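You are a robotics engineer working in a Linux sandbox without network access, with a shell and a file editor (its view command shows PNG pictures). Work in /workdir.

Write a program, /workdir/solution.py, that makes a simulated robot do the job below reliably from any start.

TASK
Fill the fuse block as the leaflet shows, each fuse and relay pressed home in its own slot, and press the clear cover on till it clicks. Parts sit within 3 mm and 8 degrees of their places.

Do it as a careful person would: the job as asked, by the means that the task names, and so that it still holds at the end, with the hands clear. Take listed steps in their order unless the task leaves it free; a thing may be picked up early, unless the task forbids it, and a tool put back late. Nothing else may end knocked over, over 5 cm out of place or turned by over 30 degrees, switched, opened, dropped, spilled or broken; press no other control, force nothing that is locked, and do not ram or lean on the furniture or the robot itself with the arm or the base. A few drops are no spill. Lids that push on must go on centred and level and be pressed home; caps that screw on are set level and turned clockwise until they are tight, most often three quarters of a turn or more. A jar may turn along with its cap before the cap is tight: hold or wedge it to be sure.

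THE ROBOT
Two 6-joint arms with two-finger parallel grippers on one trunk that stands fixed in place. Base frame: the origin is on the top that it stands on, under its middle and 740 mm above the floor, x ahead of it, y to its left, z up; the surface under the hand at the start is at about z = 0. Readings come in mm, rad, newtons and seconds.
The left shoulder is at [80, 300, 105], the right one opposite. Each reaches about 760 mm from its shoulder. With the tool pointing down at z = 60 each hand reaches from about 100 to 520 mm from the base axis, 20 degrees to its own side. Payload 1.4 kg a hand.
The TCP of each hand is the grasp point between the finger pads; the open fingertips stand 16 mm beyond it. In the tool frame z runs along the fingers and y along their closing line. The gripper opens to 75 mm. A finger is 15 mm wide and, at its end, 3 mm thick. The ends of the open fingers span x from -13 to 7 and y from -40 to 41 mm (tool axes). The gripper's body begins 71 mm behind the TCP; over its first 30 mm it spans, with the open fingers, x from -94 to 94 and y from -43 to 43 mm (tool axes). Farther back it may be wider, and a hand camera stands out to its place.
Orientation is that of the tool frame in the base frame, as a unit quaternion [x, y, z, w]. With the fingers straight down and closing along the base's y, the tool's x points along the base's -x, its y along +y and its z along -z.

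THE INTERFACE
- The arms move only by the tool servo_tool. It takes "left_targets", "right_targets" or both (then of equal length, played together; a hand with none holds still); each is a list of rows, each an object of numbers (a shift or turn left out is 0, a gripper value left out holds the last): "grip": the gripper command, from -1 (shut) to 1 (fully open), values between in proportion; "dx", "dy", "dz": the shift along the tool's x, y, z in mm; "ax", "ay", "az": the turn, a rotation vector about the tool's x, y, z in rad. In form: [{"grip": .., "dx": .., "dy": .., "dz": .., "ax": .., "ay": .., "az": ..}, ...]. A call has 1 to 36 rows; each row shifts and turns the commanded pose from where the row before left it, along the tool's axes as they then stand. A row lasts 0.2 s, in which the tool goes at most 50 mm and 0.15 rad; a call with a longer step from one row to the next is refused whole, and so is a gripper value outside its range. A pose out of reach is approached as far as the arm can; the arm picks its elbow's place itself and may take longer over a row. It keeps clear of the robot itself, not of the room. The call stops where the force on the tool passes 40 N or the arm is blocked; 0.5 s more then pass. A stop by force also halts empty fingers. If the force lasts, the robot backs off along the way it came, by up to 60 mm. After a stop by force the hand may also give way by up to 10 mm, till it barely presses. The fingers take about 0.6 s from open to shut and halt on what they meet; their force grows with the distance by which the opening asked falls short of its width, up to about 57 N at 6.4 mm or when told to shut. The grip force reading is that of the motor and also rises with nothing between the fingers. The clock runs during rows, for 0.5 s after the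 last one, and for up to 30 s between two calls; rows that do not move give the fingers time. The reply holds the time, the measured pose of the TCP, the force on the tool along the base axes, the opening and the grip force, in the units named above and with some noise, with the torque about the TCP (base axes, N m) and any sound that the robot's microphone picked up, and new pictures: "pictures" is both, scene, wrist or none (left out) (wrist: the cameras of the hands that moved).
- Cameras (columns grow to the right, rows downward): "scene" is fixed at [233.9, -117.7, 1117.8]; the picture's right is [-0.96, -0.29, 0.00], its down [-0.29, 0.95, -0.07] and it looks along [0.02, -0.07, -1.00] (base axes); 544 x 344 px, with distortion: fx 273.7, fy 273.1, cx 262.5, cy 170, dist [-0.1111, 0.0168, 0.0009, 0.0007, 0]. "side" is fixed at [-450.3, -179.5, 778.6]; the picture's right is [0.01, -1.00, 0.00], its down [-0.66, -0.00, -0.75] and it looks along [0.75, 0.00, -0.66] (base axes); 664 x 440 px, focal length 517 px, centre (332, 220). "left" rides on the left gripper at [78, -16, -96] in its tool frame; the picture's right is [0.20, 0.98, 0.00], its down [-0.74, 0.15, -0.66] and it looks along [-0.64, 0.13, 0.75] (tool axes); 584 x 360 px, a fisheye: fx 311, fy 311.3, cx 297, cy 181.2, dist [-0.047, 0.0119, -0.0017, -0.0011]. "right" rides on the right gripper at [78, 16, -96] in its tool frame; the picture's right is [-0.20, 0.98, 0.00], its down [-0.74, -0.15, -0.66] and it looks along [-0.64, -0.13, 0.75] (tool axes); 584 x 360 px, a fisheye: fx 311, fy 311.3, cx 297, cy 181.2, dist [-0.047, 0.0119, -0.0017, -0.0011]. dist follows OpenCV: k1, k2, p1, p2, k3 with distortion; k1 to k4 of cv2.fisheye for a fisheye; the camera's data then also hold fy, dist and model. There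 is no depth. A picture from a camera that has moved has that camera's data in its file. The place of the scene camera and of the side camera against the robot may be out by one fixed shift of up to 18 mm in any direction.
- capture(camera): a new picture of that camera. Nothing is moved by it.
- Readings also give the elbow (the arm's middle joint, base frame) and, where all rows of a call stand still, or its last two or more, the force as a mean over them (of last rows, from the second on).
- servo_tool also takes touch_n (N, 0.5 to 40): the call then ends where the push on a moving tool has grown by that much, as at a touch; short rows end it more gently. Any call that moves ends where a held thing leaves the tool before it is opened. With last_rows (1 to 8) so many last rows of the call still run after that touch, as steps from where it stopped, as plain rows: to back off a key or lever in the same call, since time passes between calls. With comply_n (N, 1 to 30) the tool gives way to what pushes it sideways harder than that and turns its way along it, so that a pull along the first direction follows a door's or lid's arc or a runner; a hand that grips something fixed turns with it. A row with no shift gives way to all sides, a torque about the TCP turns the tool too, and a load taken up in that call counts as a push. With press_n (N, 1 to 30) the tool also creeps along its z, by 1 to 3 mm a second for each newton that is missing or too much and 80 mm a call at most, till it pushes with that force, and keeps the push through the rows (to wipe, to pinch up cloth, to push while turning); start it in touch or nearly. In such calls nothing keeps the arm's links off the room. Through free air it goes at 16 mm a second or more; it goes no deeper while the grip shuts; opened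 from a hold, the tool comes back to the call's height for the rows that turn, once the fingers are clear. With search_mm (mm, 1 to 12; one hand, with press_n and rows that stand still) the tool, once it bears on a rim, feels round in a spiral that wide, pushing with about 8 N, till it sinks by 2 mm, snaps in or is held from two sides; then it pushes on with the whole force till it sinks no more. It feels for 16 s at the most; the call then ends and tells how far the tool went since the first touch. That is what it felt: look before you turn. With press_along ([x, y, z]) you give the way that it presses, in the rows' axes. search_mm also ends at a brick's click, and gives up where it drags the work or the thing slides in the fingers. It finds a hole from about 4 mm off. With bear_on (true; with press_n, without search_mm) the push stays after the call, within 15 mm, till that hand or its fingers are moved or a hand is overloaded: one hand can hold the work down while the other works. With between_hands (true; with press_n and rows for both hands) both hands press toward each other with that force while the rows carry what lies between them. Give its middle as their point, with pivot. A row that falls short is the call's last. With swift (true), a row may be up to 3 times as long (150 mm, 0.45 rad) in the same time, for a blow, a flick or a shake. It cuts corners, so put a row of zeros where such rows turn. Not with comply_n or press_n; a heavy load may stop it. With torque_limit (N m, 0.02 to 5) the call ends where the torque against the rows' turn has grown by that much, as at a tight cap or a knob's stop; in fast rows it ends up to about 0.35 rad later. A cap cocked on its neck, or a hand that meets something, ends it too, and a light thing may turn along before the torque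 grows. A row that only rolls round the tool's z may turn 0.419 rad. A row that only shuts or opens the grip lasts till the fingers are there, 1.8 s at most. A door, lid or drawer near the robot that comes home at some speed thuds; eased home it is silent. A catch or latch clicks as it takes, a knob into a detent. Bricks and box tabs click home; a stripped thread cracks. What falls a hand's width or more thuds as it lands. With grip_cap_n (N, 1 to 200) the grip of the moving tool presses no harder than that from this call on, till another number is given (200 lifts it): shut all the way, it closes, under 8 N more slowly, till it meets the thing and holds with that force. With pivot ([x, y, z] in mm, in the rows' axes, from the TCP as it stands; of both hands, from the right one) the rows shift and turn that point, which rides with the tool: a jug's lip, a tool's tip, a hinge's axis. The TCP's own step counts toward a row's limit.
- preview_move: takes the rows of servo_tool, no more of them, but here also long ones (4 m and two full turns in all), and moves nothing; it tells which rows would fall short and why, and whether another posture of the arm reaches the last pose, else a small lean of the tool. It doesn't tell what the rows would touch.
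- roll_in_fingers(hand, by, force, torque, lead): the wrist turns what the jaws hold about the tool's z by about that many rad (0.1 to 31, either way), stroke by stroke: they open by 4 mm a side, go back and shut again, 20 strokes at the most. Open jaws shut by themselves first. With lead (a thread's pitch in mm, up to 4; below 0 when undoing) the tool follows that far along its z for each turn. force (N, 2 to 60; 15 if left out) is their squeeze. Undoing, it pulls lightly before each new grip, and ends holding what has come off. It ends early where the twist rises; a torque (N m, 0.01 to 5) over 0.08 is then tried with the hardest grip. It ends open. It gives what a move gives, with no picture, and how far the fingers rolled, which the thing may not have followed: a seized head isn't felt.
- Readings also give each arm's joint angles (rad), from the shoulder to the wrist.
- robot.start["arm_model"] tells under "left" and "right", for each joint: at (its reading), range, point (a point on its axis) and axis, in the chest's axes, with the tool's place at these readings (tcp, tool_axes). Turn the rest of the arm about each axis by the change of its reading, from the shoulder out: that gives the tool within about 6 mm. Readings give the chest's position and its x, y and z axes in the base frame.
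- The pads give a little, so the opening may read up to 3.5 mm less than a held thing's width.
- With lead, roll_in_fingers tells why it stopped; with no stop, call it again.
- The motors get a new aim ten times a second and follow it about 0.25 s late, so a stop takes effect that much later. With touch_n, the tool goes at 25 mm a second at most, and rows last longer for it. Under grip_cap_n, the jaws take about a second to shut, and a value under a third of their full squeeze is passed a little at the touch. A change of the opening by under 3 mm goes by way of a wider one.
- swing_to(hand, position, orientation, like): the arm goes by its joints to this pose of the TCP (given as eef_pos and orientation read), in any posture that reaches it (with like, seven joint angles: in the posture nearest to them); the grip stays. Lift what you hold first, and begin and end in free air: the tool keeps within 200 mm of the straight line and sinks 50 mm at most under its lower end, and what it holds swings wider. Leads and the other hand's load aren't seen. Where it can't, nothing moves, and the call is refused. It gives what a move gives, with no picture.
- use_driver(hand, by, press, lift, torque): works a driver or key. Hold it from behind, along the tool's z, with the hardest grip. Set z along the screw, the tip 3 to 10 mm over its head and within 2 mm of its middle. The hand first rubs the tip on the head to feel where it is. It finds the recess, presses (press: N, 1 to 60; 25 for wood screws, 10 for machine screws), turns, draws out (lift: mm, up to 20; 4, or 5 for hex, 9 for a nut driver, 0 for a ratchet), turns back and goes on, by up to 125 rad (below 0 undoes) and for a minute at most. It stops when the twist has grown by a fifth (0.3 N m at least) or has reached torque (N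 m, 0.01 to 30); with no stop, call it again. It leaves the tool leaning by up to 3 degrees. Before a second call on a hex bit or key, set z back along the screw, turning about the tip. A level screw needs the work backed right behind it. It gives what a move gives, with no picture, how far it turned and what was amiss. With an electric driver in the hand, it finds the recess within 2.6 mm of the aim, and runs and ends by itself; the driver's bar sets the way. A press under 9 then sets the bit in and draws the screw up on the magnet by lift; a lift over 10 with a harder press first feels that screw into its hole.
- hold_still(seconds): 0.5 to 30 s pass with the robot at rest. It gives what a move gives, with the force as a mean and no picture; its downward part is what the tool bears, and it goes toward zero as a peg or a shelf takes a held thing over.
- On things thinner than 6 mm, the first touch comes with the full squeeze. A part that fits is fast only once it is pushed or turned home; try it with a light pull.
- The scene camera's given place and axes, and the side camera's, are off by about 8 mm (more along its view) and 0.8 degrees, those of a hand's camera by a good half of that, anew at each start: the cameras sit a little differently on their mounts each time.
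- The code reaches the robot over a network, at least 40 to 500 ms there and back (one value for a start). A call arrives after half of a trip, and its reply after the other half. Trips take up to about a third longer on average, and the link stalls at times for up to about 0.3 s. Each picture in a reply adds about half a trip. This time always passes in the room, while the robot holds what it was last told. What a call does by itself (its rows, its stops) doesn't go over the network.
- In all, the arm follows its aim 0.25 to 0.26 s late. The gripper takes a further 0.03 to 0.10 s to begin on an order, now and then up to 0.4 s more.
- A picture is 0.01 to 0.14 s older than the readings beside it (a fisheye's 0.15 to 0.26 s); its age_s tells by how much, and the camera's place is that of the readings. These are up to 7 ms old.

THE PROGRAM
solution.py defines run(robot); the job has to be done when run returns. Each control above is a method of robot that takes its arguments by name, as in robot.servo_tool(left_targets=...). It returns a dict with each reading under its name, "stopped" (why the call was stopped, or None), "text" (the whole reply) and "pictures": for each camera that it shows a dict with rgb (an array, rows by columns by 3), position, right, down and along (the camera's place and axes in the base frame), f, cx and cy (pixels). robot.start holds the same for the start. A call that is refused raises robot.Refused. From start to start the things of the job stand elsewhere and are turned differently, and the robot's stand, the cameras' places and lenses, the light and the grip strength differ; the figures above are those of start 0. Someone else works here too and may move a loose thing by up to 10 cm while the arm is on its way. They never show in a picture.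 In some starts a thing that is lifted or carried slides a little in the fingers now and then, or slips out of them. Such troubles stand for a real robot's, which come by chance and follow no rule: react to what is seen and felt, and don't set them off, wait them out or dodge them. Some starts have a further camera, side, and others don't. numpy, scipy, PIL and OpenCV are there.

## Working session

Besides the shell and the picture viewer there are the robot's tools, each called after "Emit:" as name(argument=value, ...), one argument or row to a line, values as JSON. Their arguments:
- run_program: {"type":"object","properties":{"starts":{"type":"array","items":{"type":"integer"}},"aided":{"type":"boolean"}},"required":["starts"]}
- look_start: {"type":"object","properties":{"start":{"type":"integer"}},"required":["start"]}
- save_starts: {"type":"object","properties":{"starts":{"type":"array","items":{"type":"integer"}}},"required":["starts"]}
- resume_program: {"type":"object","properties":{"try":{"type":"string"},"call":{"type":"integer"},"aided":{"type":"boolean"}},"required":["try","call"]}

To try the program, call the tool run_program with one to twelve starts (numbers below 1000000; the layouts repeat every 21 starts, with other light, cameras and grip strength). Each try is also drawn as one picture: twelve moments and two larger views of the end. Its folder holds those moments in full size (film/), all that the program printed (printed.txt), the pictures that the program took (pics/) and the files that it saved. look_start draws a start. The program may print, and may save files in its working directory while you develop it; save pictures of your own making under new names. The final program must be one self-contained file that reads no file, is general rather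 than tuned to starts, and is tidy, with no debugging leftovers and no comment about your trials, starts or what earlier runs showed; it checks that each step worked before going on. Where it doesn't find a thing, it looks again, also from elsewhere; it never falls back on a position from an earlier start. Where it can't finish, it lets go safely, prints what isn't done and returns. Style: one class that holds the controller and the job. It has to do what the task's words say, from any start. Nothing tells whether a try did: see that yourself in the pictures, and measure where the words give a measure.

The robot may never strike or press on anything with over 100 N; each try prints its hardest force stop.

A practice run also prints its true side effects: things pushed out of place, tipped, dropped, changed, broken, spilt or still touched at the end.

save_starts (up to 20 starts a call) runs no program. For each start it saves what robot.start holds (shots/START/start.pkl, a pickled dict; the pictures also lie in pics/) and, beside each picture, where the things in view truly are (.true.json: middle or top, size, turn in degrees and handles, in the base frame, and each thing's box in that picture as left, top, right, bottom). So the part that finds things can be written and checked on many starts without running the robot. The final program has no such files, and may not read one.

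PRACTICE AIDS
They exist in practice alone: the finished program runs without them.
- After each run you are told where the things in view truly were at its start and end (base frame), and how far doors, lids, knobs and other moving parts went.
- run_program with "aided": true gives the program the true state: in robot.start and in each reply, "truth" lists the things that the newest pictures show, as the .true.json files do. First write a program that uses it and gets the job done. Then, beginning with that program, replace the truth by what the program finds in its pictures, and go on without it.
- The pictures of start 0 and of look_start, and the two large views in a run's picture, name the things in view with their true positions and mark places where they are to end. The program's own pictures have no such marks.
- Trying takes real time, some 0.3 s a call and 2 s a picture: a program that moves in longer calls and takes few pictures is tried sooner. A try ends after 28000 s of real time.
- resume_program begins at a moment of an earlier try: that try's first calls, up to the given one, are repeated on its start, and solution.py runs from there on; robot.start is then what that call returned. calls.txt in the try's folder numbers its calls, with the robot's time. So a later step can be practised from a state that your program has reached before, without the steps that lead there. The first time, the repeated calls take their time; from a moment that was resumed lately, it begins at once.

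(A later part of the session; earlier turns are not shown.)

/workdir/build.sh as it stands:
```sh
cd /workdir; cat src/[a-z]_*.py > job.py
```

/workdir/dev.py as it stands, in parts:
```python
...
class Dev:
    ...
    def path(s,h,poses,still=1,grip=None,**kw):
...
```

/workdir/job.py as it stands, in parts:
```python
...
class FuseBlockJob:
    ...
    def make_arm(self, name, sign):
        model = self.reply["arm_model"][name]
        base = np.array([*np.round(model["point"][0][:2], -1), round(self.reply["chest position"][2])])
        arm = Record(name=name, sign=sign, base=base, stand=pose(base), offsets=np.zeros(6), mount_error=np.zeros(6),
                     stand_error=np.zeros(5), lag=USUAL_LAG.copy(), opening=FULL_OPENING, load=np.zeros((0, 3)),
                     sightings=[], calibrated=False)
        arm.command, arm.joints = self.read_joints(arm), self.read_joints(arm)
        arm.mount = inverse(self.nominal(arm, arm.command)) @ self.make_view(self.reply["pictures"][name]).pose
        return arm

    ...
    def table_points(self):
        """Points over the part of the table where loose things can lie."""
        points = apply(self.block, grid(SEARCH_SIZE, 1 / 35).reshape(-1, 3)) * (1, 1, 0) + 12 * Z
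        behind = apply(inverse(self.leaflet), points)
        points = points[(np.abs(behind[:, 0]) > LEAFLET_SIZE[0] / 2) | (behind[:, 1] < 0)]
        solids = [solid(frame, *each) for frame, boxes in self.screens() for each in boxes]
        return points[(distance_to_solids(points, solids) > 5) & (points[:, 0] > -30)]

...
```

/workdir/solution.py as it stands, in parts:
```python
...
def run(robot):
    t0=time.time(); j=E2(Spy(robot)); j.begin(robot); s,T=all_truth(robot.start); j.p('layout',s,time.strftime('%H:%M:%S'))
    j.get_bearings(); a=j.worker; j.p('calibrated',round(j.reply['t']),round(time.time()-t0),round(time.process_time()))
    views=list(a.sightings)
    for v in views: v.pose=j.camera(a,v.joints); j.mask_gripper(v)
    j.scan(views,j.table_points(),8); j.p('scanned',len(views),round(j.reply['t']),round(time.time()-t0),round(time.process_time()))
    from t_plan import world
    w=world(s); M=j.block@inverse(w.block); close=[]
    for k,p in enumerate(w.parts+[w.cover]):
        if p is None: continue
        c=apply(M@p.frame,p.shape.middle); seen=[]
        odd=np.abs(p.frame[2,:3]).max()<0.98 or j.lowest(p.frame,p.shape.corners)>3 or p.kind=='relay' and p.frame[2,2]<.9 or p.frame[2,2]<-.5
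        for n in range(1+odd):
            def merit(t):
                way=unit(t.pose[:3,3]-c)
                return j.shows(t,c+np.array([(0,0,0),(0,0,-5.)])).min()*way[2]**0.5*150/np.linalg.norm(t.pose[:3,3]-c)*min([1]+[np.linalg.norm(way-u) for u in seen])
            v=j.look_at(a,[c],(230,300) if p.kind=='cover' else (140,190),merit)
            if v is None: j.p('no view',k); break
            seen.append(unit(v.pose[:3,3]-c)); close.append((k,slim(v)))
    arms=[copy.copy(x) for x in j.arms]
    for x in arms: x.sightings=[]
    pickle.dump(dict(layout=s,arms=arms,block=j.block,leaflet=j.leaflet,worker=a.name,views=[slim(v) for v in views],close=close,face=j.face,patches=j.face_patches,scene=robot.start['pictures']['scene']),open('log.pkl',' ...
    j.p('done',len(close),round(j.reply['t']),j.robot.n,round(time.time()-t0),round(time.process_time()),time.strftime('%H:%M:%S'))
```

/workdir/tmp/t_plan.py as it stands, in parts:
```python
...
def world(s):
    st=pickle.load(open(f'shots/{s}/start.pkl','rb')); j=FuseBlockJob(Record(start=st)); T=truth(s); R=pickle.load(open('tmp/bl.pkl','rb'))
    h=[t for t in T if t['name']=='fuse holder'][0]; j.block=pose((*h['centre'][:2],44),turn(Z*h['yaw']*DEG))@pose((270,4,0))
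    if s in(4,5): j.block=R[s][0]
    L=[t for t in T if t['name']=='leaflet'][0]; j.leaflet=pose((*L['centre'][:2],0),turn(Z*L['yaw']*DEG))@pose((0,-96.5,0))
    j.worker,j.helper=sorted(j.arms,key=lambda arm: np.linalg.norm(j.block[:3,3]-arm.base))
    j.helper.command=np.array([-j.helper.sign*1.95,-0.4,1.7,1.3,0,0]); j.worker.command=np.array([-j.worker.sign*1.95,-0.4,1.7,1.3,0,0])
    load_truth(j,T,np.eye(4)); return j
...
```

Emit:
run_program(
  starts=[2,4,12,19],
  aided=true,
)

```text
start 2: the program crashed; ended at 5 s after 2 calls; force stops 0; side effects: none; picture: runs/029_start2/film.png
truly, at the start (base frame, mm): blue small fuse middle [462.0, -69.0, 10.0], turned 36.0 degrees; blue small fuse middle [429.0, -89.0, 10.0], turned -123.0 degrees; red small fuse middle [225.0, -109.0, 7.0], turned -177.0 degrees; green maxi fuse middle [423.0, 87.0, 5.0], turned -160.0 degrees; orange maxi fuse middle [282.0, 226.0, 5.0], turned 21.0 degrees; green maxi fuse middle [395.0, 23.0, 5.0], turned -14.0 degrees; white cube relay middle [120.0, -442.0, 19.0], turned -150.0 degrees; grey cube relay middle [167.0, -213.0, 19.0], turned 143.0 degrees; grey cube relay middle [287.0, -623.0, 19.0], turned -152.0 degrees; clear fuse cover middle [418.0, -576.0, 33.0], turned 100.0 degrees; leaflet middle [621.0, -227.0, 133.0], turned -89.0 degrees; relay holder middle [265.0, -490.0, 9.0], turned -90.0 degrees; fuse holder middle [305.0, 50.0, 9.0], turned -90.0 degrees
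truly, at the end (base frame, mm): blue small fuse middle [462.0, -69.0, 10.0], turned 36.0 degrees; blue small fuse middle [429.0, -89.0, 10.0], turned -123.0 degrees; red small fuse middle [225.0, -109.0, 7.0], turned -177.0 degrees; green maxi fuse middle [423.0, 87.0, 5.0], turned -160.0 degrees; orange maxi fuse middle [282.0, 226.0, 5.0], turned 21.0 degrees; green maxi fuse middle [395.0, 23.0, 5.0], turned -14.0 degrees; white cube relay middle [120.0, -442.0, 19.0], turned -150.0 degrees; grey cube relay middle [167.0, -213.0, 19.0], turned 143.0 degrees; grey cube relay middle [287.0, -623.0, 19.0], turned -152.0 degrees; clear fuse cover middle [418.0, -576.0, 33.0], turned 100.0 degrees; leaflet middle [621.0, -227.0, 133.0], turned -89.0 degrees; relay holder middle [265.0, -490.0, 9.0], turned -90.0 degrees; fuse holder middle [305.0, 50.0, 9.0], turned -90.0 degrees
Traceback (most recent call last):
  File "solution.py", line 6, in run
    j.get_bearings(); a=j.worker; j.p('calibrated',round(j.reply['t']),round(time.time()-t0),round(time.process_time()))
    ~~~~~~~~~~~~~~^^
  File "/workdir/job.py", line 1399, in get_bearings
    self.park(self.helper)
    ~~~~~~~~~^^^^^^^^^^^^^
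  File "/workdir/job.py", line 1388, in park
    self.travel(arm, goal)
    ~~~~~~~~~~~^^^^^^^^^^^
  File "/workdir/job.py", line 554, in travel
    if arm.adrift:
       ^^^^^^^^^^
AttributeError: 'types.SimpleNamespace' object has no attribute 'adrift'

start 4: the program crashed; ended at 5 s after 2 calls; force stops 0; side effects: none; picture: runs/029_start4/film.png
truly, at the start (base frame, mm): red small fuse middle [398.0, -67.0, 10.0], turned -113.0 degrees; yellow small fuse middle [185.0, 113.0, 10.0], turned 54.0 degrees; blue small fuse middle [364.0, -59.0, 3.0], turned 112.0 degrees; red small fuse middle [247.0, -146.0, 3.0], turned 130.0 degrees; green maxi fuse middle [296.0, 46.0, 5.0], turned 3.0 degrees; orange maxi fuse middle [193.0, 55.0, 5.0], turned 91.0 degrees; green maxi fuse middle [345.0, -20.0, 5.0], turned 166.0 degrees; white cube relay middle [638.0, -447.0, 14.0], turned 150.0 degrees; grey cube relay middle [455.0, -519.0, 19.0], turned -38.0 degrees; grey cube relay middle [458.0, -472.0, 14.0], turned -115.0 degrees; clear fuse cover middle [609.0, -307.0, 33.0], turned 138.0 degrees; fuse holder middle [184.0, -23.0, 9.0], turned -38.0 degrees; leaflet middle [573.0, 7.0, 133.0], turned -45.0 degrees; relay holder middle [534.0, -442.0, 9.0], turned -45.0 degrees
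truly, at the end (base frame, mm): red small fuse middle [398.0, -67.0, 10.0], turned -113.0 degrees; yellow small fuse middle [185.0, 113.0, 10.0], turned 54.0 degrees; blue small fuse middle [364.0, -59.0, 3.0], turned 112.0 degrees; red small fuse middle [247.0, -146.0, 3.0], turned 130.0 degrees; green maxi fuse middle [296.0, 46.0, 5.0], turned 3.0 degrees; orange maxi fuse middle [193.0, 55.0, 5.0], turned 91.0 degrees; green maxi fuse middle [345.0, -20.0, 5.0], turned 166.0 degrees; white cube relay middle [638.0, -447.0, 14.0], turned 150.0 degrees; grey cube relay middle [455.0, -519.0, 19.0], turned -38.0 degrees; grey cube relay middle [458.0, -472.0, 14.0], turned -115.0 degrees; clear fuse cover middle [609.0, -307.0, 33.0], turned 138.0 degrees; fuse holder middle [184.0, -23.0, 9.0], turned -38.0 degrees; relay holder middle [534.0, -442.0, 9.0], turned -45.0 degrees; leaflet middle [573.0, 7.0, 133.0], turned -45.0 degrees
Traceback (most recent call last):
  File "solution.py", line 6, in run
    j.get_bearings(); a=j.worker; j.p('calibrated',round(j.reply['t']),round(time.time()-t0),round(time.process_time()))
    ~~~~~~~~~~~~~~^^
  File "/workdir/job.py", line 1399, in get_bearings
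    self.park(self.helper)
    ~~~~~~~~~^^^^^^^^^^^^^
  File "/workdir/job.py", line 1388, in park
    self.travel(arm, goal)
    ~~~~~~~~~~~^^^^^^^^^^^
  File "/workdir/job.py", line 554, in travel
    if arm.adrift:
       ^^^^^^^^^^
AttributeError: 'types.SimpleNamespace' object has no attribute 'adrift'

start 12: the program crashed; ended at 6 s after 2 calls; force stops 0; side effects: none; picture: runs/029_start12/film.png
truly, at the start (base frame, mm): red small fuse middle [350.0, -20.0, 22.0], turned 0.0 degrees; blue small fuse middle [201.0, -174.0, 10.0], turned -53.0 degrees; yellow small fuse middle [326.0, -106.0, 13.0], turned 50.0 degrees; blue small fuse middle [407.0, -45.0, 10.0], turned -121.0 degrees; red small fuse middle [232.0, -227.0, 13.0], turned 101.0 degrees; green maxi fuse middle [276.0, 201.0, 5.0], turned -105.0 degrees; orange maxi fuse middle [412.0, 22.0, 5.0], turned -122.0 degrees; green maxi fuse middle [184.0, -26.0, 5.0], turned -11.0 degrees; white cube relay middle [180.0, -314.0, 19.0], turned -100.0 degrees; grey cube relay middle [135.0, -443.0, 19.0], turned 162.0 degrees; grey cube relay middle [376.0, -424.0, 14.0], turned -73.0 degrees; clear fuse cover middle [501.0, -524.0, 33.0], turned -171.0 degrees; leaflet middle [573.0, -133.0, 133.0], turned -90.0 degrees; relay holder middle [287.0, -516.0, 9.0], turned -94.0 degrees; fuse holder middle [305.0, 50.0, 9.0], turned -90.0 degrees
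truly, at the end (base frame, mm): red small fuse middle [350.0, -20.0, 22.0], turned 0.0 degrees; blue small fuse middle [201.0, -174.0, 10.0], turned -53.0 degrees; yellow small fuse middle [326.0, -106.0, 13.0], turned 50.0 degrees; blue small fuse middle [407.0, -45.0, 10.0], turned -121.0 degrees; red small fuse middle [232.0, -227.0, 13.0], turned 101.0 degrees; green maxi fuse middle [276.0, 201.0, 5.0], turned -105.0 degrees; orange maxi fuse middle [412.0, 22.0, 5.0], turned -122.0 degrees; green maxi fuse middle [184.0, -26.0, 5.0], turned -11.0 degrees; white cube relay middle [180.0, -314.0, 19.0], turned -100.0 degrees; grey cube relay middle [135.0, -443.0, 19.0], turned 162.0 degrees; grey cube relay middle [376.0, -424.0, 14.0], turned -73.0 degrees; clear fuse cover middle [501.0, -524.0, 33.0], turned -171.0 degrees; leaflet middle [573.0, -133.0, 133.0], turned -90.0 degrees; relay holder middle [287.0, -516.0, 9.0], turned -94.0 degrees; fuse holder middle [305.0, 50.0, 9.0], turned -90.0 degrees
Traceback (most recent call last):
  File "solution.py", line 6, in run
    j.get_bearings(); a=j.worker; j.p('calibrated',round(j.reply['t']),round(time.time()-t0),round(time.process_time()))
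    ~~~~~~~~~~~~~~^^
  File "/workdir/job.py", line 1399, in get_bearings
    self.park(self.helper)
    ~~~~~~~~~^^^^^^^^^^^^^
  File "/workdir/job.py", line 1388, in park
    self.travel(arm, goal)
    ~~~~~~~~~~~^^^^^^^^^^^
  File "/workdir/job.py", line 554, in travel
    if arm.adrift:
       ^^^^^^^^^^
AttributeError: 'types.SimpleNamespace' object has no attribute 'adrift'

start 19: the program crashed; ended at 6 s after 2 calls; force stops 0; side effects: none; picture: runs/029_start19/film.png
truly, at the start (base frame, mm): red small fuse middle [400.0, -89.0, 10.0], turned -106.0 degrees; blue small fuse middle [346.0, -8.0, 10.0], turned -32.0 degrees; yellow small fuse middle [389.0, -122.0, 10.0], turned 171.0 degrees; blue small fuse middle [395.0, 0.0, 10.0], turned -96.0 degrees; red small fuse middle [187.0, 138.0, 10.0], turned -44.0 degrees; green maxi fuse middle [396.0, -263.0, 5.0], turned -119.0 degrees; orange maxi fuse middle [179.0, 46.0, 5.0], turned -132.0 degrees; green maxi fuse middle [147.0, -230.0, 5.0], turned -93.0 degrees; white cube relay middle [275.0, -322.0, 19.0], turned -173.0 degrees; grey cube relay middle [122.0, -103.0, 19.0], turned 88.0 degrees; grey cube relay middle [374.0, -226.0, 14.0], turned 37.0 degrees; clear fuse cover middle [387.0, -479.0, 33.0], turned -12.0 degrees; leaflet middle [548.0, -157.0, 133.0], turned -86.0 degrees; relay holder middle [215.0, -440.0, 9.0], turned -90.0 degrees; fuse holder middle [255.0, 100.0, 9.0], turned -90.0 degrees
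truly, at the end (base frame, mm): red small fuse middle [400.0, -89.0, 10.0], turned -106.0 degrees; blue small fuse middle [346.0, -8.0, 10.0], turned -32.0 degrees; yellow small fuse middle [389.0, -122.0, 10.0], turned 171.0 degrees; blue small fuse middle [395.0, 0.0, 10.0], turned -96.0 degrees; red small fuse middle [187.0, 138.0, 10.0], turned -44.0 degrees; green maxi fuse middle [396.0, -263.0, 5.0], turned -119.0 degrees; orange maxi fuse middle [179.0, 46.0, 5.0], turned -132.0 degrees; green maxi fuse middle [147.0, -230.0, 5.0], turned -93.0 degrees; white cube relay middle [275.0, -322.0, 19.0], turned -173.0 degrees; grey cube relay middle [122.0, -103.0, 19.0], turned 88.0 degrees; grey cube relay middle [374.0, -226.0, 14.0], turned 37.0 degrees; clear fuse cover middle [387.0, -479.0, 33.0], turned -12.0 degrees; leaflet middle [548.0, -157.0, 133.0], turned -86.0 degrees; fuse holder middle [255.0, 100.0, 9.0], turned -90.0 degrees; relay holder middle [215.0, -440.0, 9.0], turned -90.0 degrees
Traceback (most recent call last):
  File "solution.py", line 6, in run
    j.get_bearings(); a=j.worker; j.p('calibrated',round(j.reply['t']),round(time.time()-t0),round(time.process_time()))
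    ~~~~~~~~~~~~~~^^
  File "/workdir/job.py", line 1399, in get_bearings
    self.park(self.helper)
    ~~~~~~~~~^^^^^^^^^^^^^
  File "/workdir/job.py", line 1388, in park
    self.travel(arm, goal)
    ~~~~~~~~~~~^^^^^^^^^^^
  File "/workdir/job.py", line 554, in travel
    if arm.adrift:
       ^^^^^^^^^^
AttributeError: 'types.SimpleNamespace' object has no attribute 'adrift'
```

```bash
cd /workdir; for d in $(ls -d runs/* | tail -4); do echo $d; grep -v scan.0 $d/out.txt; grep -c scan.0 $d/out.txt; grep scan.0 $d/out.txt | tr -d '\n '; echo; tail -n 5 $d/printed.txt; done
```

```text
runs/029_start12
layout 12 18:30:33
0

    ~~~~~~~~~~~^^^^^^^^^^^
  File "/workdir/job.py", line 554, in travel
    if arm.adrift:
       ^^^^^^^^^^
AttributeError: 'types.SimpleNamespace' object has no attribute 'adrift'
runs/029_start19
layout 19 18:30:33
0

    ~~~~~~~~~~~^^^^^^^^^^^
  File "/workdir/job.py", line 554, in travel
    if arm.adrift:
       ^^^^^^^^^^
AttributeError: 'types.SimpleNamespace' object has no attribute 'adrift'
runs/029_start2
layout 2 18:30:33
0

    ~~~~~~~~~~~^^^^^^^^^^^
  File "/workdir/job.py", line 554, in travel
    if arm.adrift:
       ^^^^^^^^^^
AttributeError: 'types.SimpleNamespace' object has no attribute 'adrift'
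runs/029_start4
layout 4 18:30:33
0

    ~~~~~~~~~~~^^^^^^^^^^^
  File "/workdir/job.py", line 554, in travel
    if arm.adrift:
       ^^^^^^^^^^
AttributeError: 'types.SimpleNamespace' object has no attribute 'adrift'
```

```bash
cd /workdir; grep -n "calibrated=False" src/a_head.py; sed -i 's/calibrated=False)/calibrated=False, adrift=False)/' src/a_head.py; grep -n "adrift" src/a_head.py; sh build.sh; grep -c adrift job.py; python3 -c "
import sys; sys.path[:0]=['/workdir','/workdir/tmp']
from t_plan import *
j=world(2); print(j.worker.adrift, len(j.table_points()))"; ls src
```

```text
3
a_head.py
b_motion.py
c_calib.py
d_scene.py
e_fit.py
f_find.py
g_plan.py
h_hand.py
y_job.py
Traceback (most recent call last):
  File "<string>", line 4, in <module>
    j=world(2); print(j.worker.adrift, len(j.table_points()))
                      ^^^^^^^^^^^^^^^
AttributeError: 'types.SimpleNamespace' object has no attribute 'adrift'
```

```bash
cd /workdir; grep -n "sightings=\[\]" src/*.py; sed -i 's/calibrated=False)/calibrated=False, adrift=False)/' src/b_motion.py; sh build.sh; python3 -c "
import sys; sys.path[:0]=['/workdir','/workdir/tmp']
from t_plan import *
j=world(2); print(j.worker.adrift, len(j.table_points()))"; grep -n "class FuseBlockJob" src/*.py; python3 -m pyflakes job.py 2>&1 | head
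```

```text
src/b_motion.py:21:                     sightings=[], calibrated=False)
False 391
src/b_motion.py:1:class FuseBlockJob:
python3.13: No module named pyflakes
```

Emit:
run_program(
  starts=[2,4,12,19,9,15],
  aided=true,
)

```text
start 2: the program crashed; ended at 130 s after 50 calls; force stops 0; side effects: none; picture: runs/030_start2/film.png
truly, at the start (base frame, mm): blue small fuse middle [462.0, -69.0, 10.0], turned 36.0 degrees; blue small fuse middle [429.0, -89.0, 10.0], turned -123.0 degrees; red small fuse middle [225.0, -109.0, 7.0], turned -177.0 degrees; green maxi fuse middle [423.0, 87.0, 5.0], turned -160.0 degrees; orange maxi fuse middle [282.0, 226.0, 5.0], turned 21.0 degrees; green maxi fuse middle [395.0, 23.0, 5.0], turned -14.0 degrees; white cube relay middle [120.0, -442.0, 19.0], turned -150.0 degrees; grey cube relay middle [167.0, -213.0, 19.0], turned 143.0 degrees; grey cube relay middle [287.0, -623.0, 19.0], turned -152.0 degrees; clear fuse cover middle [418.0, -576.0, 33.0], turned 100.0 degrees; leaflet middle [621.0, -227.0, 133.0], turned -89.0 degrees; relay holder middle [265.0, -490.0, 9.0], turned -90.0 degrees; fuse holder middle [305.0, 50.0, 9.0], turned -90.0 degrees
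truly, at the end (base frame, mm): blue small fuse middle [462.0, -69.0, 10.0], turned 36.0 degrees; red small fuse middle [225.0, -109.0, 7.0], turned -177.0 degrees; green maxi fuse middle [423.0, 87.0, 5.0], turned -160.0 degrees; orange maxi fuse middle [282.0, 226.0, 5.0], turned 21.0 degrees; green maxi fuse middle [395.0, 23.0, 5.0], turned -14.0 degrees; white cube relay middle [120.0, -442.0, 19.0], turned -150.0 degrees; grey cube relay middle [167.0, -213.0, 19.0], turned 143.0 degrees; grey cube relay middle [287.0, -623.0, 19.0], turned -152.0 degrees; clear fuse cover middle [418.0, -576.0, 33.0], turned 100.0 degrees; relay holder middle [265.0, -490.0, 9.0], turned -90.0 degrees; leaflet middle [621.0, -227.0, 133.0], turned -89.0 degrees
Traceback (most recent call last):
  File "solution.py", line 11, in run
    w=world(s); M=j.block@inverse(w.block); close=[]
  File "/workdir/tmp/t_plan.py", line 5, in world
    st=pickle.load(open(f'shots/{s}/start.pkl','rb')); j=FuseBlockJob(Record(start=st)); T=truth(s); R=pickle.load(open('tmp/bl.pkl','rb'))
                   ~~~~^^^^^^^^^^^^^^^^^^^^^^^^^^^^^
FileNotFoundError: [Errno 2] No such file or directory: 'shots/2/start.pkl'

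start 4: the program crashed; ended at 137 s after 49 calls; force stops 0; side effects: none; picture: runs/030_start4/film.png
truly, at the start (base frame, mm): red small fuse middle [398.0, -67.0, 10.0], turned -113.0 degrees; yellow small fuse middle [185.0, 113.0, 10.0], turned 54.0 degrees; blue small fuse middle [364.0, -59.0, 3.0], turned 112.0 degrees; red small fuse middle [247.0, -146.0, 3.0], turned 130.0 degrees; green maxi fuse middle [296.0, 46.0, 5.0], turned 3.0 degrees; orange maxi fuse middle [193.0, 55.0, 5.0], turned 91.0 degrees; green maxi fuse middle [345.0, -20.0, 5.0], turned 166.0 degrees; white cube relay middle [638.0, -447.0, 14.0], turned 150.0 degrees; grey cube relay middle [455.0, -519.0, 19.0], turned -38.0 degrees; grey cube relay middle [458.0, -472.0, 14.0], turned -115.0 degrees; clear fuse cover middle [609.0, -307.0, 33.0], turned 138.0 degrees; fuse holder middle [184.0, -23.0, 9.0], turned -38.0 degrees; leaflet middle [573.0, 7.0, 133.0], turned -45.0 degrees; relay holder middle [534.0, -442.0, 9.0], turned -45.0 degrees
truly, at the end (base frame, mm): red small fuse middle [398.0, -67.0, 10.0], turned -113.0 degrees; yellow small fuse middle [185.0, 113.0, 10.0], turned 54.0 degrees; blue small fuse middle [364.0, -59.0, 3.0], turned 112.0 degrees; red small fuse middle [247.0, -146.0, 3.0], turned 130.0 degrees; green maxi fuse middle [296.0, 46.0, 5.0], turned 3.0 degrees; orange maxi fuse middle [193.0, 55.0, 5.0], turned 91.0 degrees; green maxi fuse middle [345.0, -20.0, 5.0], turned 166.0 degrees; white cube relay middle [638.0, -447.0, 14.0], turned 150.0 degrees; grey cube relay middle [455.0, -519.0, 19.0], turned -38.0 degrees; grey cube relay middle [458.0, -472.0, 14.0], turned -115.0 degrees; clear fuse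 cover middle [609.0, -307.0, 33.0], turned 138.0 degrees; relay holder middle [534.0, -442.0, 9.0], turned -45.0 degrees; leaflet middle [573.0, 7.0, 133.0], turned -45.0 degrees; pin holder middle [-336.0, 647.0, 10.0], turned -45.0 degrees
Traceback (most recent call last):
  File "solution.py", line 11, in run
    w=world(s); M=j.block@inverse(w.block); close=[]
  File "/workdir/tmp/t_plan.py", line 5, in world
    st=pickle.load(open(f'shots/{s}/start.pkl','rb')); j=FuseBlockJob(Record(start=st)); T=truth(s); R=pickle.load(open('tmp/bl.pkl','rb'))
                   ~~~~^^^^^^^^^^^^^^^^^^^^^^^^^^^^^
FileNotFoundError: [Errno 2] No such file or directory: 'shots/4/start.pkl'

start 12: the program crashed; ended at 136 s after 49 calls; force stops 0; side effects: none; picture: runs/030_start12/film.png
truly, at the start (base frame, mm): red small fuse middle [350.0, -20.0, 22.0], turned 0.0 degrees; blue small fuse middle [201.0, -174.0, 10.0], turned -53.0 degrees; yellow small fuse middle [326.0, -106.0, 13.0], turned 50.0 degrees; blue small fuse middle [407.0, -45.0, 10.0], turned -121.0 degrees; red small fuse middle [232.0, -227.0, 13.0], turned 101.0 degrees; green maxi fuse middle [276.0, 201.0, 5.0], turned -105.0 degrees; orange maxi fuse middle [412.0, 22.0, 5.0], turned -122.0 degrees; green maxi fuse middle [184.0, -26.0, 5.0], turned -11.0 degrees; white cube relay middle [180.0, -314.0, 19.0], turned -100.0 degrees; grey cube relay middle [135.0, -443.0, 19.0], turned 162.0 degrees; grey cube relay middle [376.0, -424.0, 14.0], turned -73.0 degrees; clear fuse cover middle [501.0, -524.0, 33.0], turned -171.0 degrees; leaflet middle [573.0, -133.0, 133.0], turned -90.0 degrees; relay holder middle [287.0, -516.0, 9.0], turned -94.0 degrees; fuse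 holder middle [305.0, 50.0, 9.0], turned -90.0 degrees
truly, at the end (base frame, mm): red small fuse middle [350.0, -20.0, 22.0], turned 0.0 degrees; blue small fuse middle [201.0, -174.0, 10.0], turned -53.0 degrees; yellow small fuse middle [326.0, -106.0, 13.0], turned 50.0 degrees; blue small fuse middle [407.0, -45.0, 10.0], turned -121.0 degrees; red small fuse middle [232.0, -227.0, 13.0], turned 101.0 degrees; green maxi fuse middle [276.0, 201.0, 5.0], turned -105.0 degrees; orange maxi fuse middle [412.0, 22.0, 5.0], turned -122.0 degrees; green maxi fuse middle [184.0, -26.0, 5.0], turned -11.0 degrees; white cube relay middle [180.0, -314.0, 19.0], turned -100.0 degrees; grey cube relay middle [135.0, -443.0, 19.0], turned 162.0 degrees; grey cube relay middle [376.0, -424.0, 14.0], turned -73.0 degrees; clear fuse cover middle [501.0, -524.0, 33.0], turned -171.0 degrees; relay holder middle [287.0, -516.0, 9.0], turned -94.0 degrees
Traceback (most recent call last):
  File "solution.py", line 11, in run
    w=world(s); M=j.block@inverse(w.block); close=[]
  File "/workdir/tmp/t_plan.py", line 5, in world
    st=pickle.load(open(f'shots/{s}/start.pkl','rb')); j=FuseBlockJob(Record(start=st)); T=truth(s); R=pickle.load(open('tmp/bl.pkl','rb'))
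                   ~~~~^^^^^^^^^^^^^^^^^^^^^^^^^^^^^
FileNotFoundError: [Errno 2] No such file or directory: 'shots/12/start.pkl'

start 19: the program crashed; ended at 130 s after 50 calls; force stops 0; side effects: none; picture: runs/030_start19/film.png
truly, at the start (base frame, mm): red small fuse middle [400.0, -89.0, 10.0], turned -106.0 degrees; blue small fuse middle [346.0, -8.0, 10.0], turned -32.0 degrees; yellow small fuse middle [389.0, -122.0, 10.0], turned 171.0 degrees; blue small fuse middle [395.0, 0.0, 10.0], turned -96.0 degrees; red small fuse middle [187.0, 138.0, 10.0], turned -44.0 degrees; green maxi fuse middle [396.0, -263.0, 5.0], turned -119.0 degrees; orange maxi fuse middle [179.0, 46.0, 5.0], turned -132.0 degrees; green maxi fuse middle [147.0, -230.0, 5.0], turned -93.0 degrees; white cube relay middle [275.0, -322.0, 19.0], turned -173.0 degrees; grey cube relay middle [122.0, -103.0, 19.0], turned 88.0 degrees; grey cube relay middle [374.0, -226.0, 14.0], turned 37.0 degrees; clear fuse cover middle [387.0, -479.0, 33.0], turned -12.0 degrees; leaflet middle [548.0, -157.0, 133.0], turned -86.0 degrees; relay holder middle [215.0, -440.0, 9.0], turned -90.0 degrees; fuse holder middle [255.0, 100.0, 9.0], turned -90.0 degrees
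truly, at the end (base frame, mm): red small fuse middle [400.0, -89.0, 10.0], turned -106.0 degrees; blue small fuse middle [346.0, -8.0, 10.0], turned -32.0 degrees; yellow small fuse middle [389.0, -122.0, 10.0], turned 171.0 degrees; blue small fuse middle [395.0, 0.0, 10.0], turned -96.0 degrees; red small fuse middle [187.0, 138.0, 10.0], turned -44.0 degrees; green maxi fuse middle [396.0, -263.0, 5.0], turned -119.0 degrees; orange maxi fuse middle [179.0, 46.0, 5.0], turned -132.0 degrees; green maxi fuse middle [147.0, -230.0, 5.0], turned -93.0 degrees; white cube relay middle [275.0, -322.0, 19.0], turned -173.0 degrees; grey cube relay middle [122.0, -103.0, 19.0], turned 88.0 degrees; grey cube relay middle [374.0, -226.0, 14.0], turned 37.0 degrees; clear fuse cover middle [387.0, -479.0, 33.0], turned -12.0 degrees; leaflet middle [548.0, -157.0, 133.0], turned -86.0 degrees; relay holder middle [215.0, -440.0, 9.0], turned -90.0 degrees
Traceback (most recent call last):
  File "solution.py", line 11, in run
    w=world(s); M=j.block@inverse(w.block); close=[]
  File "/workdir/tmp/t_plan.py", line 5, in world
    st=pickle.load(open(f'shots/{s}/start.pkl','rb')); j=FuseBlockJob(Record(start=st)); T=truth(s); R=pickle.load(open('tmp/bl.pkl','rb'))
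                   ~~~~^^^^^^^^^^^^^^^^^^^^^^^^^^^^^
FileNotFoundError: [Errno 2] No such file or directory: 'shots/19/start.pkl'

start 9: the program crashed; ended at 124 s after 46 calls; force stops 0; side effects: none; picture: runs/030_start9/film.png
truly, at the start (base frame, mm): red small fuse middle [221.0, 27.0, 10.0], turned -112.0 degrees; blue small fuse middle [293.0, -303.0, 10.0], turned 40.0 degrees; yellow small fuse middle [443.0, -140.0, 10.0], turned -155.0 degrees; blue small fuse middle [150.0, -164.0, 10.0], turned -100.0 degrees; red small fuse middle [105.0, 111.0, 10.0], turned 89.0 degrees; green maxi fuse middle [101.0, -79.0, 5.0], turned 133.0 degrees; orange maxi fuse middle [307.0, -73.0, 8.0], turned 7.0 degrees; green maxi fuse middle [321.0, -16.0, 5.0], turned -8.0 degrees; white cube relay middle [292.0, -491.0, 19.0], turned -120.0 degrees; grey cube relay middle [539.0, -229.0, 19.0], turned 158.0 degrees; grey cube relay middle [440.0, -498.0, 19.0], turned -105.0 degrees; clear fuse cover middle [650.0, -348.0, 33.0], turned -44.0 degrees; relay holder middle [534.0, -442.0, 9.0], turned -45.0 degrees; fuse holder middle [180.0, -32.0, 9.0], turned -45.0 degrees; leaflet middle [535.0, 15.0, 133.0], turned -42.0 degrees
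truly, at the end (base frame, mm): red small fuse middle [221.0, 27.0, 10.0], turned -112.0 degrees; blue small fuse middle [293.0, -303.0, 10.0], turned 40.0 degrees; yellow small fuse middle [443.0, -140.0, 10.0], turned -155.0 degrees; blue small fuse middle [150.0, -164.0, 10.0], turned -100.0 degrees; red small fuse middle [105.0, 111.0, 10.0], turned 89.0 degrees; green maxi fuse middle [101.0, -79.0, 5.0], turned 133.0 degrees; orange maxi fuse middle [307.0, -73.0, 8.0], turned 7.0 degrees; green maxi fuse middle [321.0, -16.0, 5.0], turned -8.0 degrees; white cube relay middle [292.0, -491.0, 19.0], turned -120.0 degrees; grey cube relay middle [539.0, -229.0, 19.0], turned 158.0 degrees; grey cube relay middle [440.0, -498.0, 19.0], turned -105.0 degrees; clear fuse cover middle [650.0, -348.0, 33.0], turned -44.0 degrees; relay holder middle [534.0, -442.0, 9.0], turned -45.0 degrees; pin holder middle [-336.0, 647.0, 10.0], turned -45.0 degrees
Traceback (most recent call last):
  File "solution.py", line 11, in run
    w=world(s); M=j.block@inverse(w.block); close=[]
  File "/workdir/tmp/t_plan.py", line 5, in world
    st=pickle.load(open(f'shots/{s}/start.pkl','rb')); j=FuseBlockJob(Record(start=st)); T=truth(s); R=pickle.load(open('tmp/bl.pkl','rb'))
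                   ~~~~^^^^^^^^^^^^^^^^^^^^^^^^^^^^^
FileNotFoundError: [Errno 2] No such file or directory: 'shots/9/start.pkl'

start 15: the program crashed; ended at 135 s after 49 calls; force stops 0; side effects: none; picture: runs/030_start15/film.png
truly, at the start (base frame, mm): red small fuse middle [135.0, -153.0, 10.0], turned 95.0 degrees; blue small fuse middle [198.0, 45.0, 10.0], turned 92.0 degrees; blue small fuse middle [284.0, -27.0, 10.0], turned 114.0 degrees; red small fuse middle [324.0, -306.0, 3.0], turned -102.0 degrees; green maxi fuse middle [498.0, -162.0, 5.0], turned 99.0 degrees; orange maxi fuse middle [239.0, -142.0, 7.0], turned 26.0 degrees; green maxi fuse middle [203.0, -285.0, 5.0], turned 63.0 degrees; white cube relay middle [256.0, -428.0, 19.0], turned -138.0 degrees; grey cube relay middle [503.0, -607.0, 19.0], turned 21.0 degrees; grey cube relay middle [506.0, -290.0, 19.0], turned 136.0 degrees; clear fuse cover middle [735.0, -361.0, 33.0], turned -179.0 degrees; relay holder middle [534.0, -442.0, 9.0], turned -45.0 degrees; leaflet middle [575.0, -15.0, 133.0], turned -43.0 degrees; fuse holder middle [180.0, -32.0, 9.0], turned -45.0 degrees
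truly, at the end (base frame, mm): red small fuse middle [135.0, -153.0, 10.0], turned 95.0 degrees; blue small fuse middle [198.0, 45.0, 10.0], turned 92.0 degrees; blue small fuse middle [284.0, -27.0, 10.0], turned 114.0 degrees; red small fuse middle [324.0, -306.0, 3.0], turned -102.0 degrees; green maxi fuse middle [498.0, -162.0, 5.0], turned 99.0 degrees; orange maxi fuse middle [239.0, -142.0, 7.0], turned 26.0 degrees; green maxi fuse middle [203.0, -285.0, 5.0], turned 63.0 degrees; white cube relay middle [256.0, -428.0, 19.0], turned -138.0 degrees; grey cube relay middle [503.0, -607.0, 19.0], turned 21.0 degrees; grey cube relay middle [506.0, -290.0, 19.0], turned 136.0 degrees; clear fuse cover middle [735.0, -361.0, 33.0], turned -179.0 degrees; relay holder middle [534.0, -442.0, 9.0], turned -45.0 degrees; leaflet middle [575.0, -15.0, 133.0], turned -43.0 degrees
Traceback (most recent call last):
  File "solution.py", line 11, in run
    w=world(s); M=j.block@inverse(w.block); close=[]
  File "/workdir/tmp/t_plan.py", line 5, in world
    st=pickle.load(open(f'shots/{s}/start.pkl','rb')); j=FuseBlockJob(Record(start=st)); T=truth(s); R=pickle.load(open('tmp/bl.pkl','rb'))
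                   ~~~~^^^^^^^^^^^^^^^^^^^^^^^^^^^^^
FileNotFoundError: [Errno 2] No such file or directory: 'shots/15/start.pkl'
```

```bash
cd /workdir; for d in $(ls -d runs/* | tail -6); do echo $d; grep -v scan.0 $d/out.txt; grep scan.0 $d/out.txt | tr -d '\n '; echo; tail -n 5 $d/printed.txt; done
```

```text
runs/030_start12
layout 12 18:32:46
calibrated 75 135 7
scanned 18 136 241 9
scan0.61scan0.43scan0.33scan0.22scan0.15scan0.09scan0.06scan0.04
    w=world(s); M=j.block@inverse(w.block); close=[]
  File "/workdir/tmp/t_plan.py", line 5, in world
    st=pickle.load(open(f'shots/{s}/start.pkl','rb')); j=FuseBlockJob(Record(start=st)); T=truth(s); R=pickle.load(open('tmp/bl.pkl','rb'))
                   ~~~~^^^^^^^^^^^^^^^^^^^^^^^^^^^^^
FileNotFoundError: [Errno 2] No such file or directory: 'shots/12/start.pkl'
runs/030_start15
layout 15 18:32:10
calibrated 71 139 7
scanned 18 135 254 9
scan0.49scan0.36scan0.26scan0.16scan0.1scan0.07scan0.05scan0.03
    w=world(s); M=j.block@inverse(w.block); close=[]
  File "/workdir/tmp/t_plan.py", line 5, in world
    st=pickle.load(open(f'shots/{s}/start.pkl','rb')); j=FuseBlockJob(Record(start=st)); T=truth(s); R=pickle.load(open('tmp/bl.pkl','rb'))
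                   ~~~~^^^^^^^^^^^^^^^^^^^^^^^^^^^^^
FileNotFoundError: [Errno 2] No such file or directory: 'shots/15/start.pkl'
runs/030_start19
layout 19 18:32:09
calibrated 62 123 7
scanned 18 130 248 9
scan0.5scan0.39scan0.3scan0.21scan0.14scan0.1scan0.06scan0.04
    w=world(s); M=j.block@inverse(w.block); close=[]
  File "/workdir/tmp/t_plan.py", line 5, in world
    st=pickle.load(open(f'shots/{s}/start.pkl','rb')); j=FuseBlockJob(Record(start=st)); T=truth(s); R=pickle.load(open('tmp/bl.pkl','rb'))
                   ~~~~^^^^^^^^^^^^^^^^^^^^^^^^^^^^^
FileNotFoundError: [Errno 2] No such file or directory: 'shots/19/start.pkl'
runs/030_start2
layout 2 18:32:47
calibrated 74 135 7
scanned 18 130 235 9
scan0.62scan0.45scan0.33scan0.21scan0.15scan0.1scan0.06scan0.03
    w=world(s); M=j.block@inverse(w.block); close=[]
  File "/workdir/tmp/t_plan.py", line 5, in world
    st=pickle.load(open(f'shots/{s}/start.pkl','rb')); j=FuseBlockJob(Record(start=st)); T=truth(s); R=pickle.load(open('tmp/bl.pkl','rb'))
                   ~~~~^^^^^^^^^^^^^^^^^^^^^^^^^^^^^
FileNotFoundError: [Errno 2] No such file or directory: 'shots/2/start.pkl'
runs/030_start4
layout 4 18:32:15
calibrated 80 148 7
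scanned 18 137 254 9
scan0.44scan0.29scan0.21scan0.12scan0.07scan0.05scan0.03scan0.02
    w=world(s); M=j.block@inverse(w.block); close=[]
  File "/workdir/tmp/t_plan.py", line 5, in world
    st=pickle.load(open(f'shots/{s}/start.pkl','rb')); j=FuseBlockJob(Record(start=st)); T=truth(s); R=pickle.load(open('tmp/bl.pkl','rb'))
                   ~~~~^^^^^^^^^^^^^^^^^^^^^^^^^^^^^
FileNotFoundError: [Errno 2] No such file or directory: 'shots/4/start.pkl'
runs/030_start9
layout 9 18:32:07
calibrated 66 129 7
scanned 17 124 232 9
scan0.47scan0.3scan0.22scan0.13scan0.08scan0.05scan0.03
    w=world(s); M=j.block@inverse(w.block); close=[]
  File "/workdir/tmp/t_plan.py", line 5, in world
    st=pickle.load(open(f'shots/{s}/start.pkl','rb')); j=FuseBlockJob(Record(start=st)); T=truth(s); R=pickle.load(open('tmp/bl.pkl','rb'))
                   ~~~~^^^^^^^^^^^^^^^^^^^^^^^^^^^^^
FileNotFoundError: [Errno 2] No such file or directory: 'shots/9/start.pkl'
```

```bash
cd /workdir
sed -i "s#f'shots/#f'/workdir/shots/#; s#'tmp/bl.pkl'#'/workdir/tmp/bl.pkl'#" tmp/t_plan.py; cd /tmp; python3 -c "
import sys; sys.path[:0]=['/workdir','/workdir/tmp']
from t_plan import *
for s in (2,4,12,19,15): w=world(s); print(len(w.parts),w.cover is not None)"; cd /workdir; python3 - <<'EOF'
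s=open('solution.py').read()
a=s.index("    for k,p in enumerate(w.parts"); b=s.index("    arms=[copy")
body=''.join('    '+l+'\n' for l in s[a:b].splitlines())
s=s[:a]+"    try:\n"+body+"    except Exception: j.p(traceback.format_exc())\n"+s[b:]
open('solution.py','w').write(s)
EOF
python3 -m py_compile solution.py
```

```text
11 True
11 True
11 True
11 True
10 True
```

Emit:
run_program(
  starts=[2,4,12,19,15],
  aided=true,
)

```text
start 2: the program ran to its end; ended at 241 s after 94 calls; force stops 0; side effects: none; picture: runs/031_start2/film.png
truly, at the start (base frame, mm): blue small fuse middle [462.0, -69.0, 10.0], turned 36.0 degrees; blue small fuse middle [429.0, -89.0, 10.0], turned -123.0 degrees; red small fuse middle [225.0, -109.0, 7.0], turned -177.0 degrees; green maxi fuse middle [423.0, 87.0, 5.0], turned -160.0 degrees; orange maxi fuse middle [282.0, 226.0, 5.0], turned 21.0 degrees; green maxi fuse middle [395.0, 23.0, 5.0], turned -14.0 degrees; white cube relay middle [120.0, -442.0, 19.0], turned -150.0 degrees; grey cube relay middle [167.0, -213.0, 19.0], turned 143.0 degrees; grey cube relay middle [287.0, -623.0, 19.0], turned -152.0 degrees; clear fuse cover middle [418.0, -576.0, 33.0], turned 100.0 degrees; leaflet middle [621.0, -227.0, 133.0], turned -89.0 degrees; relay holder middle [265.0, -490.0, 9.0], turned -90.0 degrees; fuse holder middle [305.0, 50.0, 9.0], turned -90.0 degrees
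truly, at the end (base frame, mm): blue small fuse middle [462.0, -69.0, 10.0], turned 36.0 degrees; yellow small fuse middle [208.0, -186.0, 10.0], turned -161.0 degrees; blue small fuse middle [429.0, -89.0, 10.0], turned -123.0 degrees; red small fuse middle [225.0, -109.0, 7.0], turned -177.0 degrees; green maxi fuse middle [423.0, 87.0, 5.0], turned -160.0 degrees; orange maxi fuse middle [282.0, 226.0, 5.0], turned 21.0 degrees; green maxi fuse middle [395.0, 23.0, 5.0], turned -14.0 degrees; white cube relay middle [153.0, -484.0, 19.0], turned -151.0 degrees; grey cube relay middle [167.0, -213.0, 19.0], turned 143.0 degrees; grey cube relay middle [287.0, -623.0, 19.0], turned -152.0 degrees; clear fuse cover middle [418.0, -576.0, 33.0], turned 100.0 degrees; relay holder middle [265.0, -490.0, 9.0], turned -90.0 degrees; leaflet middle [621.0, -227.0, 133.0], turned -89.0 degrees

start 4: the program ran to its end; ended at 214 s after 89 calls; force stops 0; side effects: none; picture: runs/031_start4/film.png
truly, at the start (base frame, mm): red small fuse middle [398.0, -67.0, 10.0], turned -113.0 degrees; yellow small fuse middle [185.0, 113.0, 10.0], turned 54.0 degrees; blue small fuse middle [364.0, -59.0, 3.0], turned 112.0 degrees; red small fuse middle [247.0, -146.0, 3.0], turned 130.0 degrees; green maxi fuse middle [296.0, 46.0, 5.0], turned 3.0 degrees; orange maxi fuse middle [193.0, 55.0, 5.0], turned 91.0 degrees; green maxi fuse middle [345.0, -20.0, 5.0], turned 166.0 degrees; white cube relay middle [638.0, -447.0, 14.0], turned 150.0 degrees; grey cube relay middle [455.0, -519.0, 19.0], turned -38.0 degrees; grey cube relay middle [458.0, -472.0, 14.0], turned -115.0 degrees; clear fuse cover middle [609.0, -307.0, 33.0], turned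 138.0 degrees; fuse holder middle [184.0, -23.0, 9.0], turned -38.0 degrees; leaflet middle [573.0, 7.0, 133.0], turned -45.0 degrees; relay holder middle [534.0, -442.0, 9.0], turned -45.0 degrees
truly, at the end (base frame, mm): red small fuse middle [398.0, -67.0, 10.0], turned -113.0 degrees; yellow small fuse middle [185.0, 113.0, 10.0], turned 54.0 degrees; blue small fuse middle [364.0, -59.0, 3.0], turned 112.0 degrees; red small fuse middle [247.0, -146.0, 3.0], turned 130.0 degrees; green maxi fuse middle [296.0, 46.0, 5.0], turned 3.0 degrees; orange maxi fuse middle [193.0, 55.0, 5.0], turned 91.0 degrees; green maxi fuse middle [345.0, -20.0, 5.0], turned 166.0 degrees; white cube relay middle [638.0, -447.0, 14.0], turned 150.0 degrees; grey cube relay middle [455.0, -519.0, 19.0], turned -38.0 degrees; grey cube relay middle [458.0, -472.0, 14.0], turned -115.0 degrees; clear fuse cover middle [609.0, -307.0, 33.0], turned 138.0 degrees; relay holder middle [534.0, -442.0, 9.0], turned -45.0 degrees; leaflet middle [573.0, 7.0, 133.0], turned -45.0 degrees; pin holder middle [-336.0, 647.0, 10.0], turned -45.0 degrees

start 12: the program ran to its end; ended at 231 s after 96 calls; force stops 0; side effects: none; picture: runs/031_start12/film.png
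truly, at the start (base frame, mm): red small fuse middle [350.0, -20.0, 22.0], turned 0.0 degrees; blue small fuse middle [201.0, -174.0, 10.0], turned -53.0 degrees; yellow small fuse middle [326.0, -106.0, 13.0], turned 50.0 degrees; blue small fuse middle [407.0, -45.0, 10.0], turned -121.0 degrees; red small fuse middle [232.0, -227.0, 13.0], turned 101.0 degrees; green maxi fuse middle [276.0, 201.0, 5.0], turned -105.0 degrees; orange maxi fuse middle [412.0, 22.0, 5.0], turned -122.0 degrees; green maxi fuse middle [184.0, -26.0, 5.0], turned -11.0 degrees; white cube relay middle [180.0, -314.0, 19.0], turned -100.0 degrees; grey cube relay middle [135.0, -443.0, 19.0], turned 162.0 degrees; grey cube relay middle [376.0, -424.0, 14.0], turned -73.0 degrees; clear fuse cover middle [501.0, -524.0, 33.0], turned -171.0 degrees; leaflet middle [573.0, -133.0, 133.0], turned -90.0 degrees; relay holder middle [287.0, -516.0, 9.0], turned -94.0 degrees; fuse holder middle [305.0, 50.0, 9.0], turned -90.0 degrees
truly, at the end (base frame, mm): red small fuse middle [350.0, -20.0, 22.0], turned 0.0 degrees; blue small fuse middle [201.0, -174.0, 10.0], turned -53.0 degrees; yellow small fuse middle [326.0, -106.0, 13.0], turned 50.0 degrees; blue small fuse middle [407.0, -45.0, 10.0], turned -121.0 degrees; red small fuse middle [232.0, -227.0, 13.0], turned 101.0 degrees; green maxi fuse middle [276.0, 201.0, 5.0], turned -105.0 degrees; orange maxi fuse middle [412.0, 22.0, 5.0], turned -122.0 degrees; green maxi fuse middle [184.0, -26.0, 5.0], turned -11.0 degrees; white cube relay middle [180.0, -314.0, 19.0], turned -100.0 degrees; grey cube relay middle [135.0, -443.0, 19.0], turned 162.0 degrees; grey cube relay middle [376.0, -424.0, 14.0], turned -73.0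 degrees; clear fuse cover middle [501.0, -524.0, 33.0], turned -171.0 degrees; relay holder middle [287.0, -516.0, 9.0], turned -94.0 degrees; leaflet middle [573.0, -133.0, 133.0], turned -90.0 degrees

start 19: the program ran to its end; ended at 224 s after 89 calls; force stops 0; side effects: none; picture: runs/031_start19/film.png
truly, at the start (base frame, mm): red small fuse middle [400.0, -89.0, 10.0], turned -106.0 degrees; blue small fuse middle [346.0, -8.0, 10.0], turned -32.0 degrees; yellow small fuse middle [389.0, -122.0, 10.0], turned 171.0 degrees; blue small fuse middle [395.0, 0.0, 10.0], turned -96.0 degrees; red small fuse middle [187.0, 138.0, 10.0], turned -44.0 degrees; green maxi fuse middle [396.0, -263.0, 5.0], turned -119.0 degrees; orange maxi fuse middle [179.0, 46.0, 5.0], turned -132.0 degrees; green maxi fuse middle [147.0, -230.0, 5.0], turned -93.0 degrees; white cube relay middle [275.0, -322.0, 19.0], turned -173.0 degrees; grey cube relay middle [122.0, -103.0, 19.0], turned 88.0 degrees; grey cube relay middle [374.0, -226.0, 14.0], turned 37.0 degrees; clear fuse cover middle [387.0, -479.0, 33.0], turned -12.0 degrees; leaflet middle [548.0, -157.0, 133.0], turned -86.0 degrees; relay holder middle [215.0, -440.0, 9.0], turned -90.0 degrees; fuse holder middle [255.0, 100.0, 9.0], turned -90.0 degrees
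truly, at the end (base frame, mm): red small fuse middle [400.0, -89.0, 10.0], turned -106.0 degrees; blue small fuse middle [346.0, -8.0, 10.0], turned -32.0 degrees; yellow small fuse middle [389.0, -122.0, 10.0], turned 171.0 degrees; blue small fuse middle [395.0, 0.0, 10.0], turned -96.0 degrees; red small fuse middle [187.0, 138.0, 10.0], turned -44.0 degrees; green maxi fuse middle [396.0, -263.0, 5.0], turned -119.0 degrees; orange maxi fuse middle [179.0, 46.0, 5.0], turned -132.0 degrees; green maxi fuse middle [147.0, -230.0, 5.0], turned -93.0 degrees; white cube relay middle [275.0, -322.0, 19.0], turned -173.0 degrees; grey cube relay middle [122.0, -103.0, 19.0], turned 88.0 degrees; grey cube relay middle [374.0, -226.0, 14.0], turned 37.0 degrees; clear fuse cover middle [387.0, -479.0, 33.0], turned -12.0 degrees; relay holder middle [215.0, -440.0, 9.0], turned -90.0 degrees; leaflet middle [548.0, -157.0, 133.0], turned -86.0 degrees

start 15: the program ran to its end; ended at 195 s after 80 calls; force stops 0; side effects: none; picture: runs/031_start15/film.png
truly, at the start (base frame, mm): red small fuse middle [135.0, -153.0, 10.0], turned 95.0 degrees; blue small fuse middle [198.0, 45.0, 10.0], turned 92.0 degrees; blue small fuse middle [284.0, -27.0, 10.0], turned 114.0 degrees; red small fuse middle [324.0, -306.0, 3.0], turned -102.0 degrees; green maxi fuse middle [498.0, -162.0, 5.0], turned 99.0 degrees; orange maxi fuse middle [239.0, -142.0, 7.0], turned 26.0 degrees; green maxi fuse middle [203.0, -285.0, 5.0], turned 63.0 degrees; white cube relay middle [256.0, -428.0, 19.0], turned -138.0 degrees; grey cube relay middle [503.0, -607.0, 19.0], turned 21.0 degrees; grey cube relay middle [506.0, -290.0, 19.0], turned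 136.0 degrees; clear fuse cover middle [735.0, -361.0, 33.0], turned -179.0 degrees; relay holder middle [534.0, -442.0, 9.0], turned -45.0 degrees; leaflet middle [575.0, -15.0, 133.0], turned -43.0 degrees; fuse holder middle [180.0, -32.0, 9.0], turned -45.0 degrees
truly, at the end (base frame, mm): red small fuse middle [135.0, -153.0, 10.0], turned 95.0 degrees; blue small fuse middle [198.0, 45.0, 10.0], turned 92.0 degrees; blue small fuse middle [284.0, -27.0, 10.0], turned 114.0 degrees; red small fuse middle [324.0, -306.0, 3.0], turned -102.0 degrees; green maxi fuse middle [498.0, -162.0, 5.0], turned 99.0 degrees; orange maxi fuse middle [239.0, -142.0, 7.0], turned 26.0 degrees; green maxi fuse middle [203.0, -285.0, 5.0], turned 63.0 degrees; white cube relay middle [256.0, -428.0, 19.0], turned -138.0 degrees; grey cube relay middle [503.0, -607.0, 19.0], turned 21.0 degrees; grey cube relay middle [506.0, -290.0, 19.0], turned 136.0 degrees; clear fuse cover middle [735.0, -361.0, 33.0], turned -179.0 degrees; relay holder middle [534.0, -442.0, 9.0], turned -45.0 degrees; leaflet middle [575.0, -15.0, 133.0], turned -43.0 degrees
```

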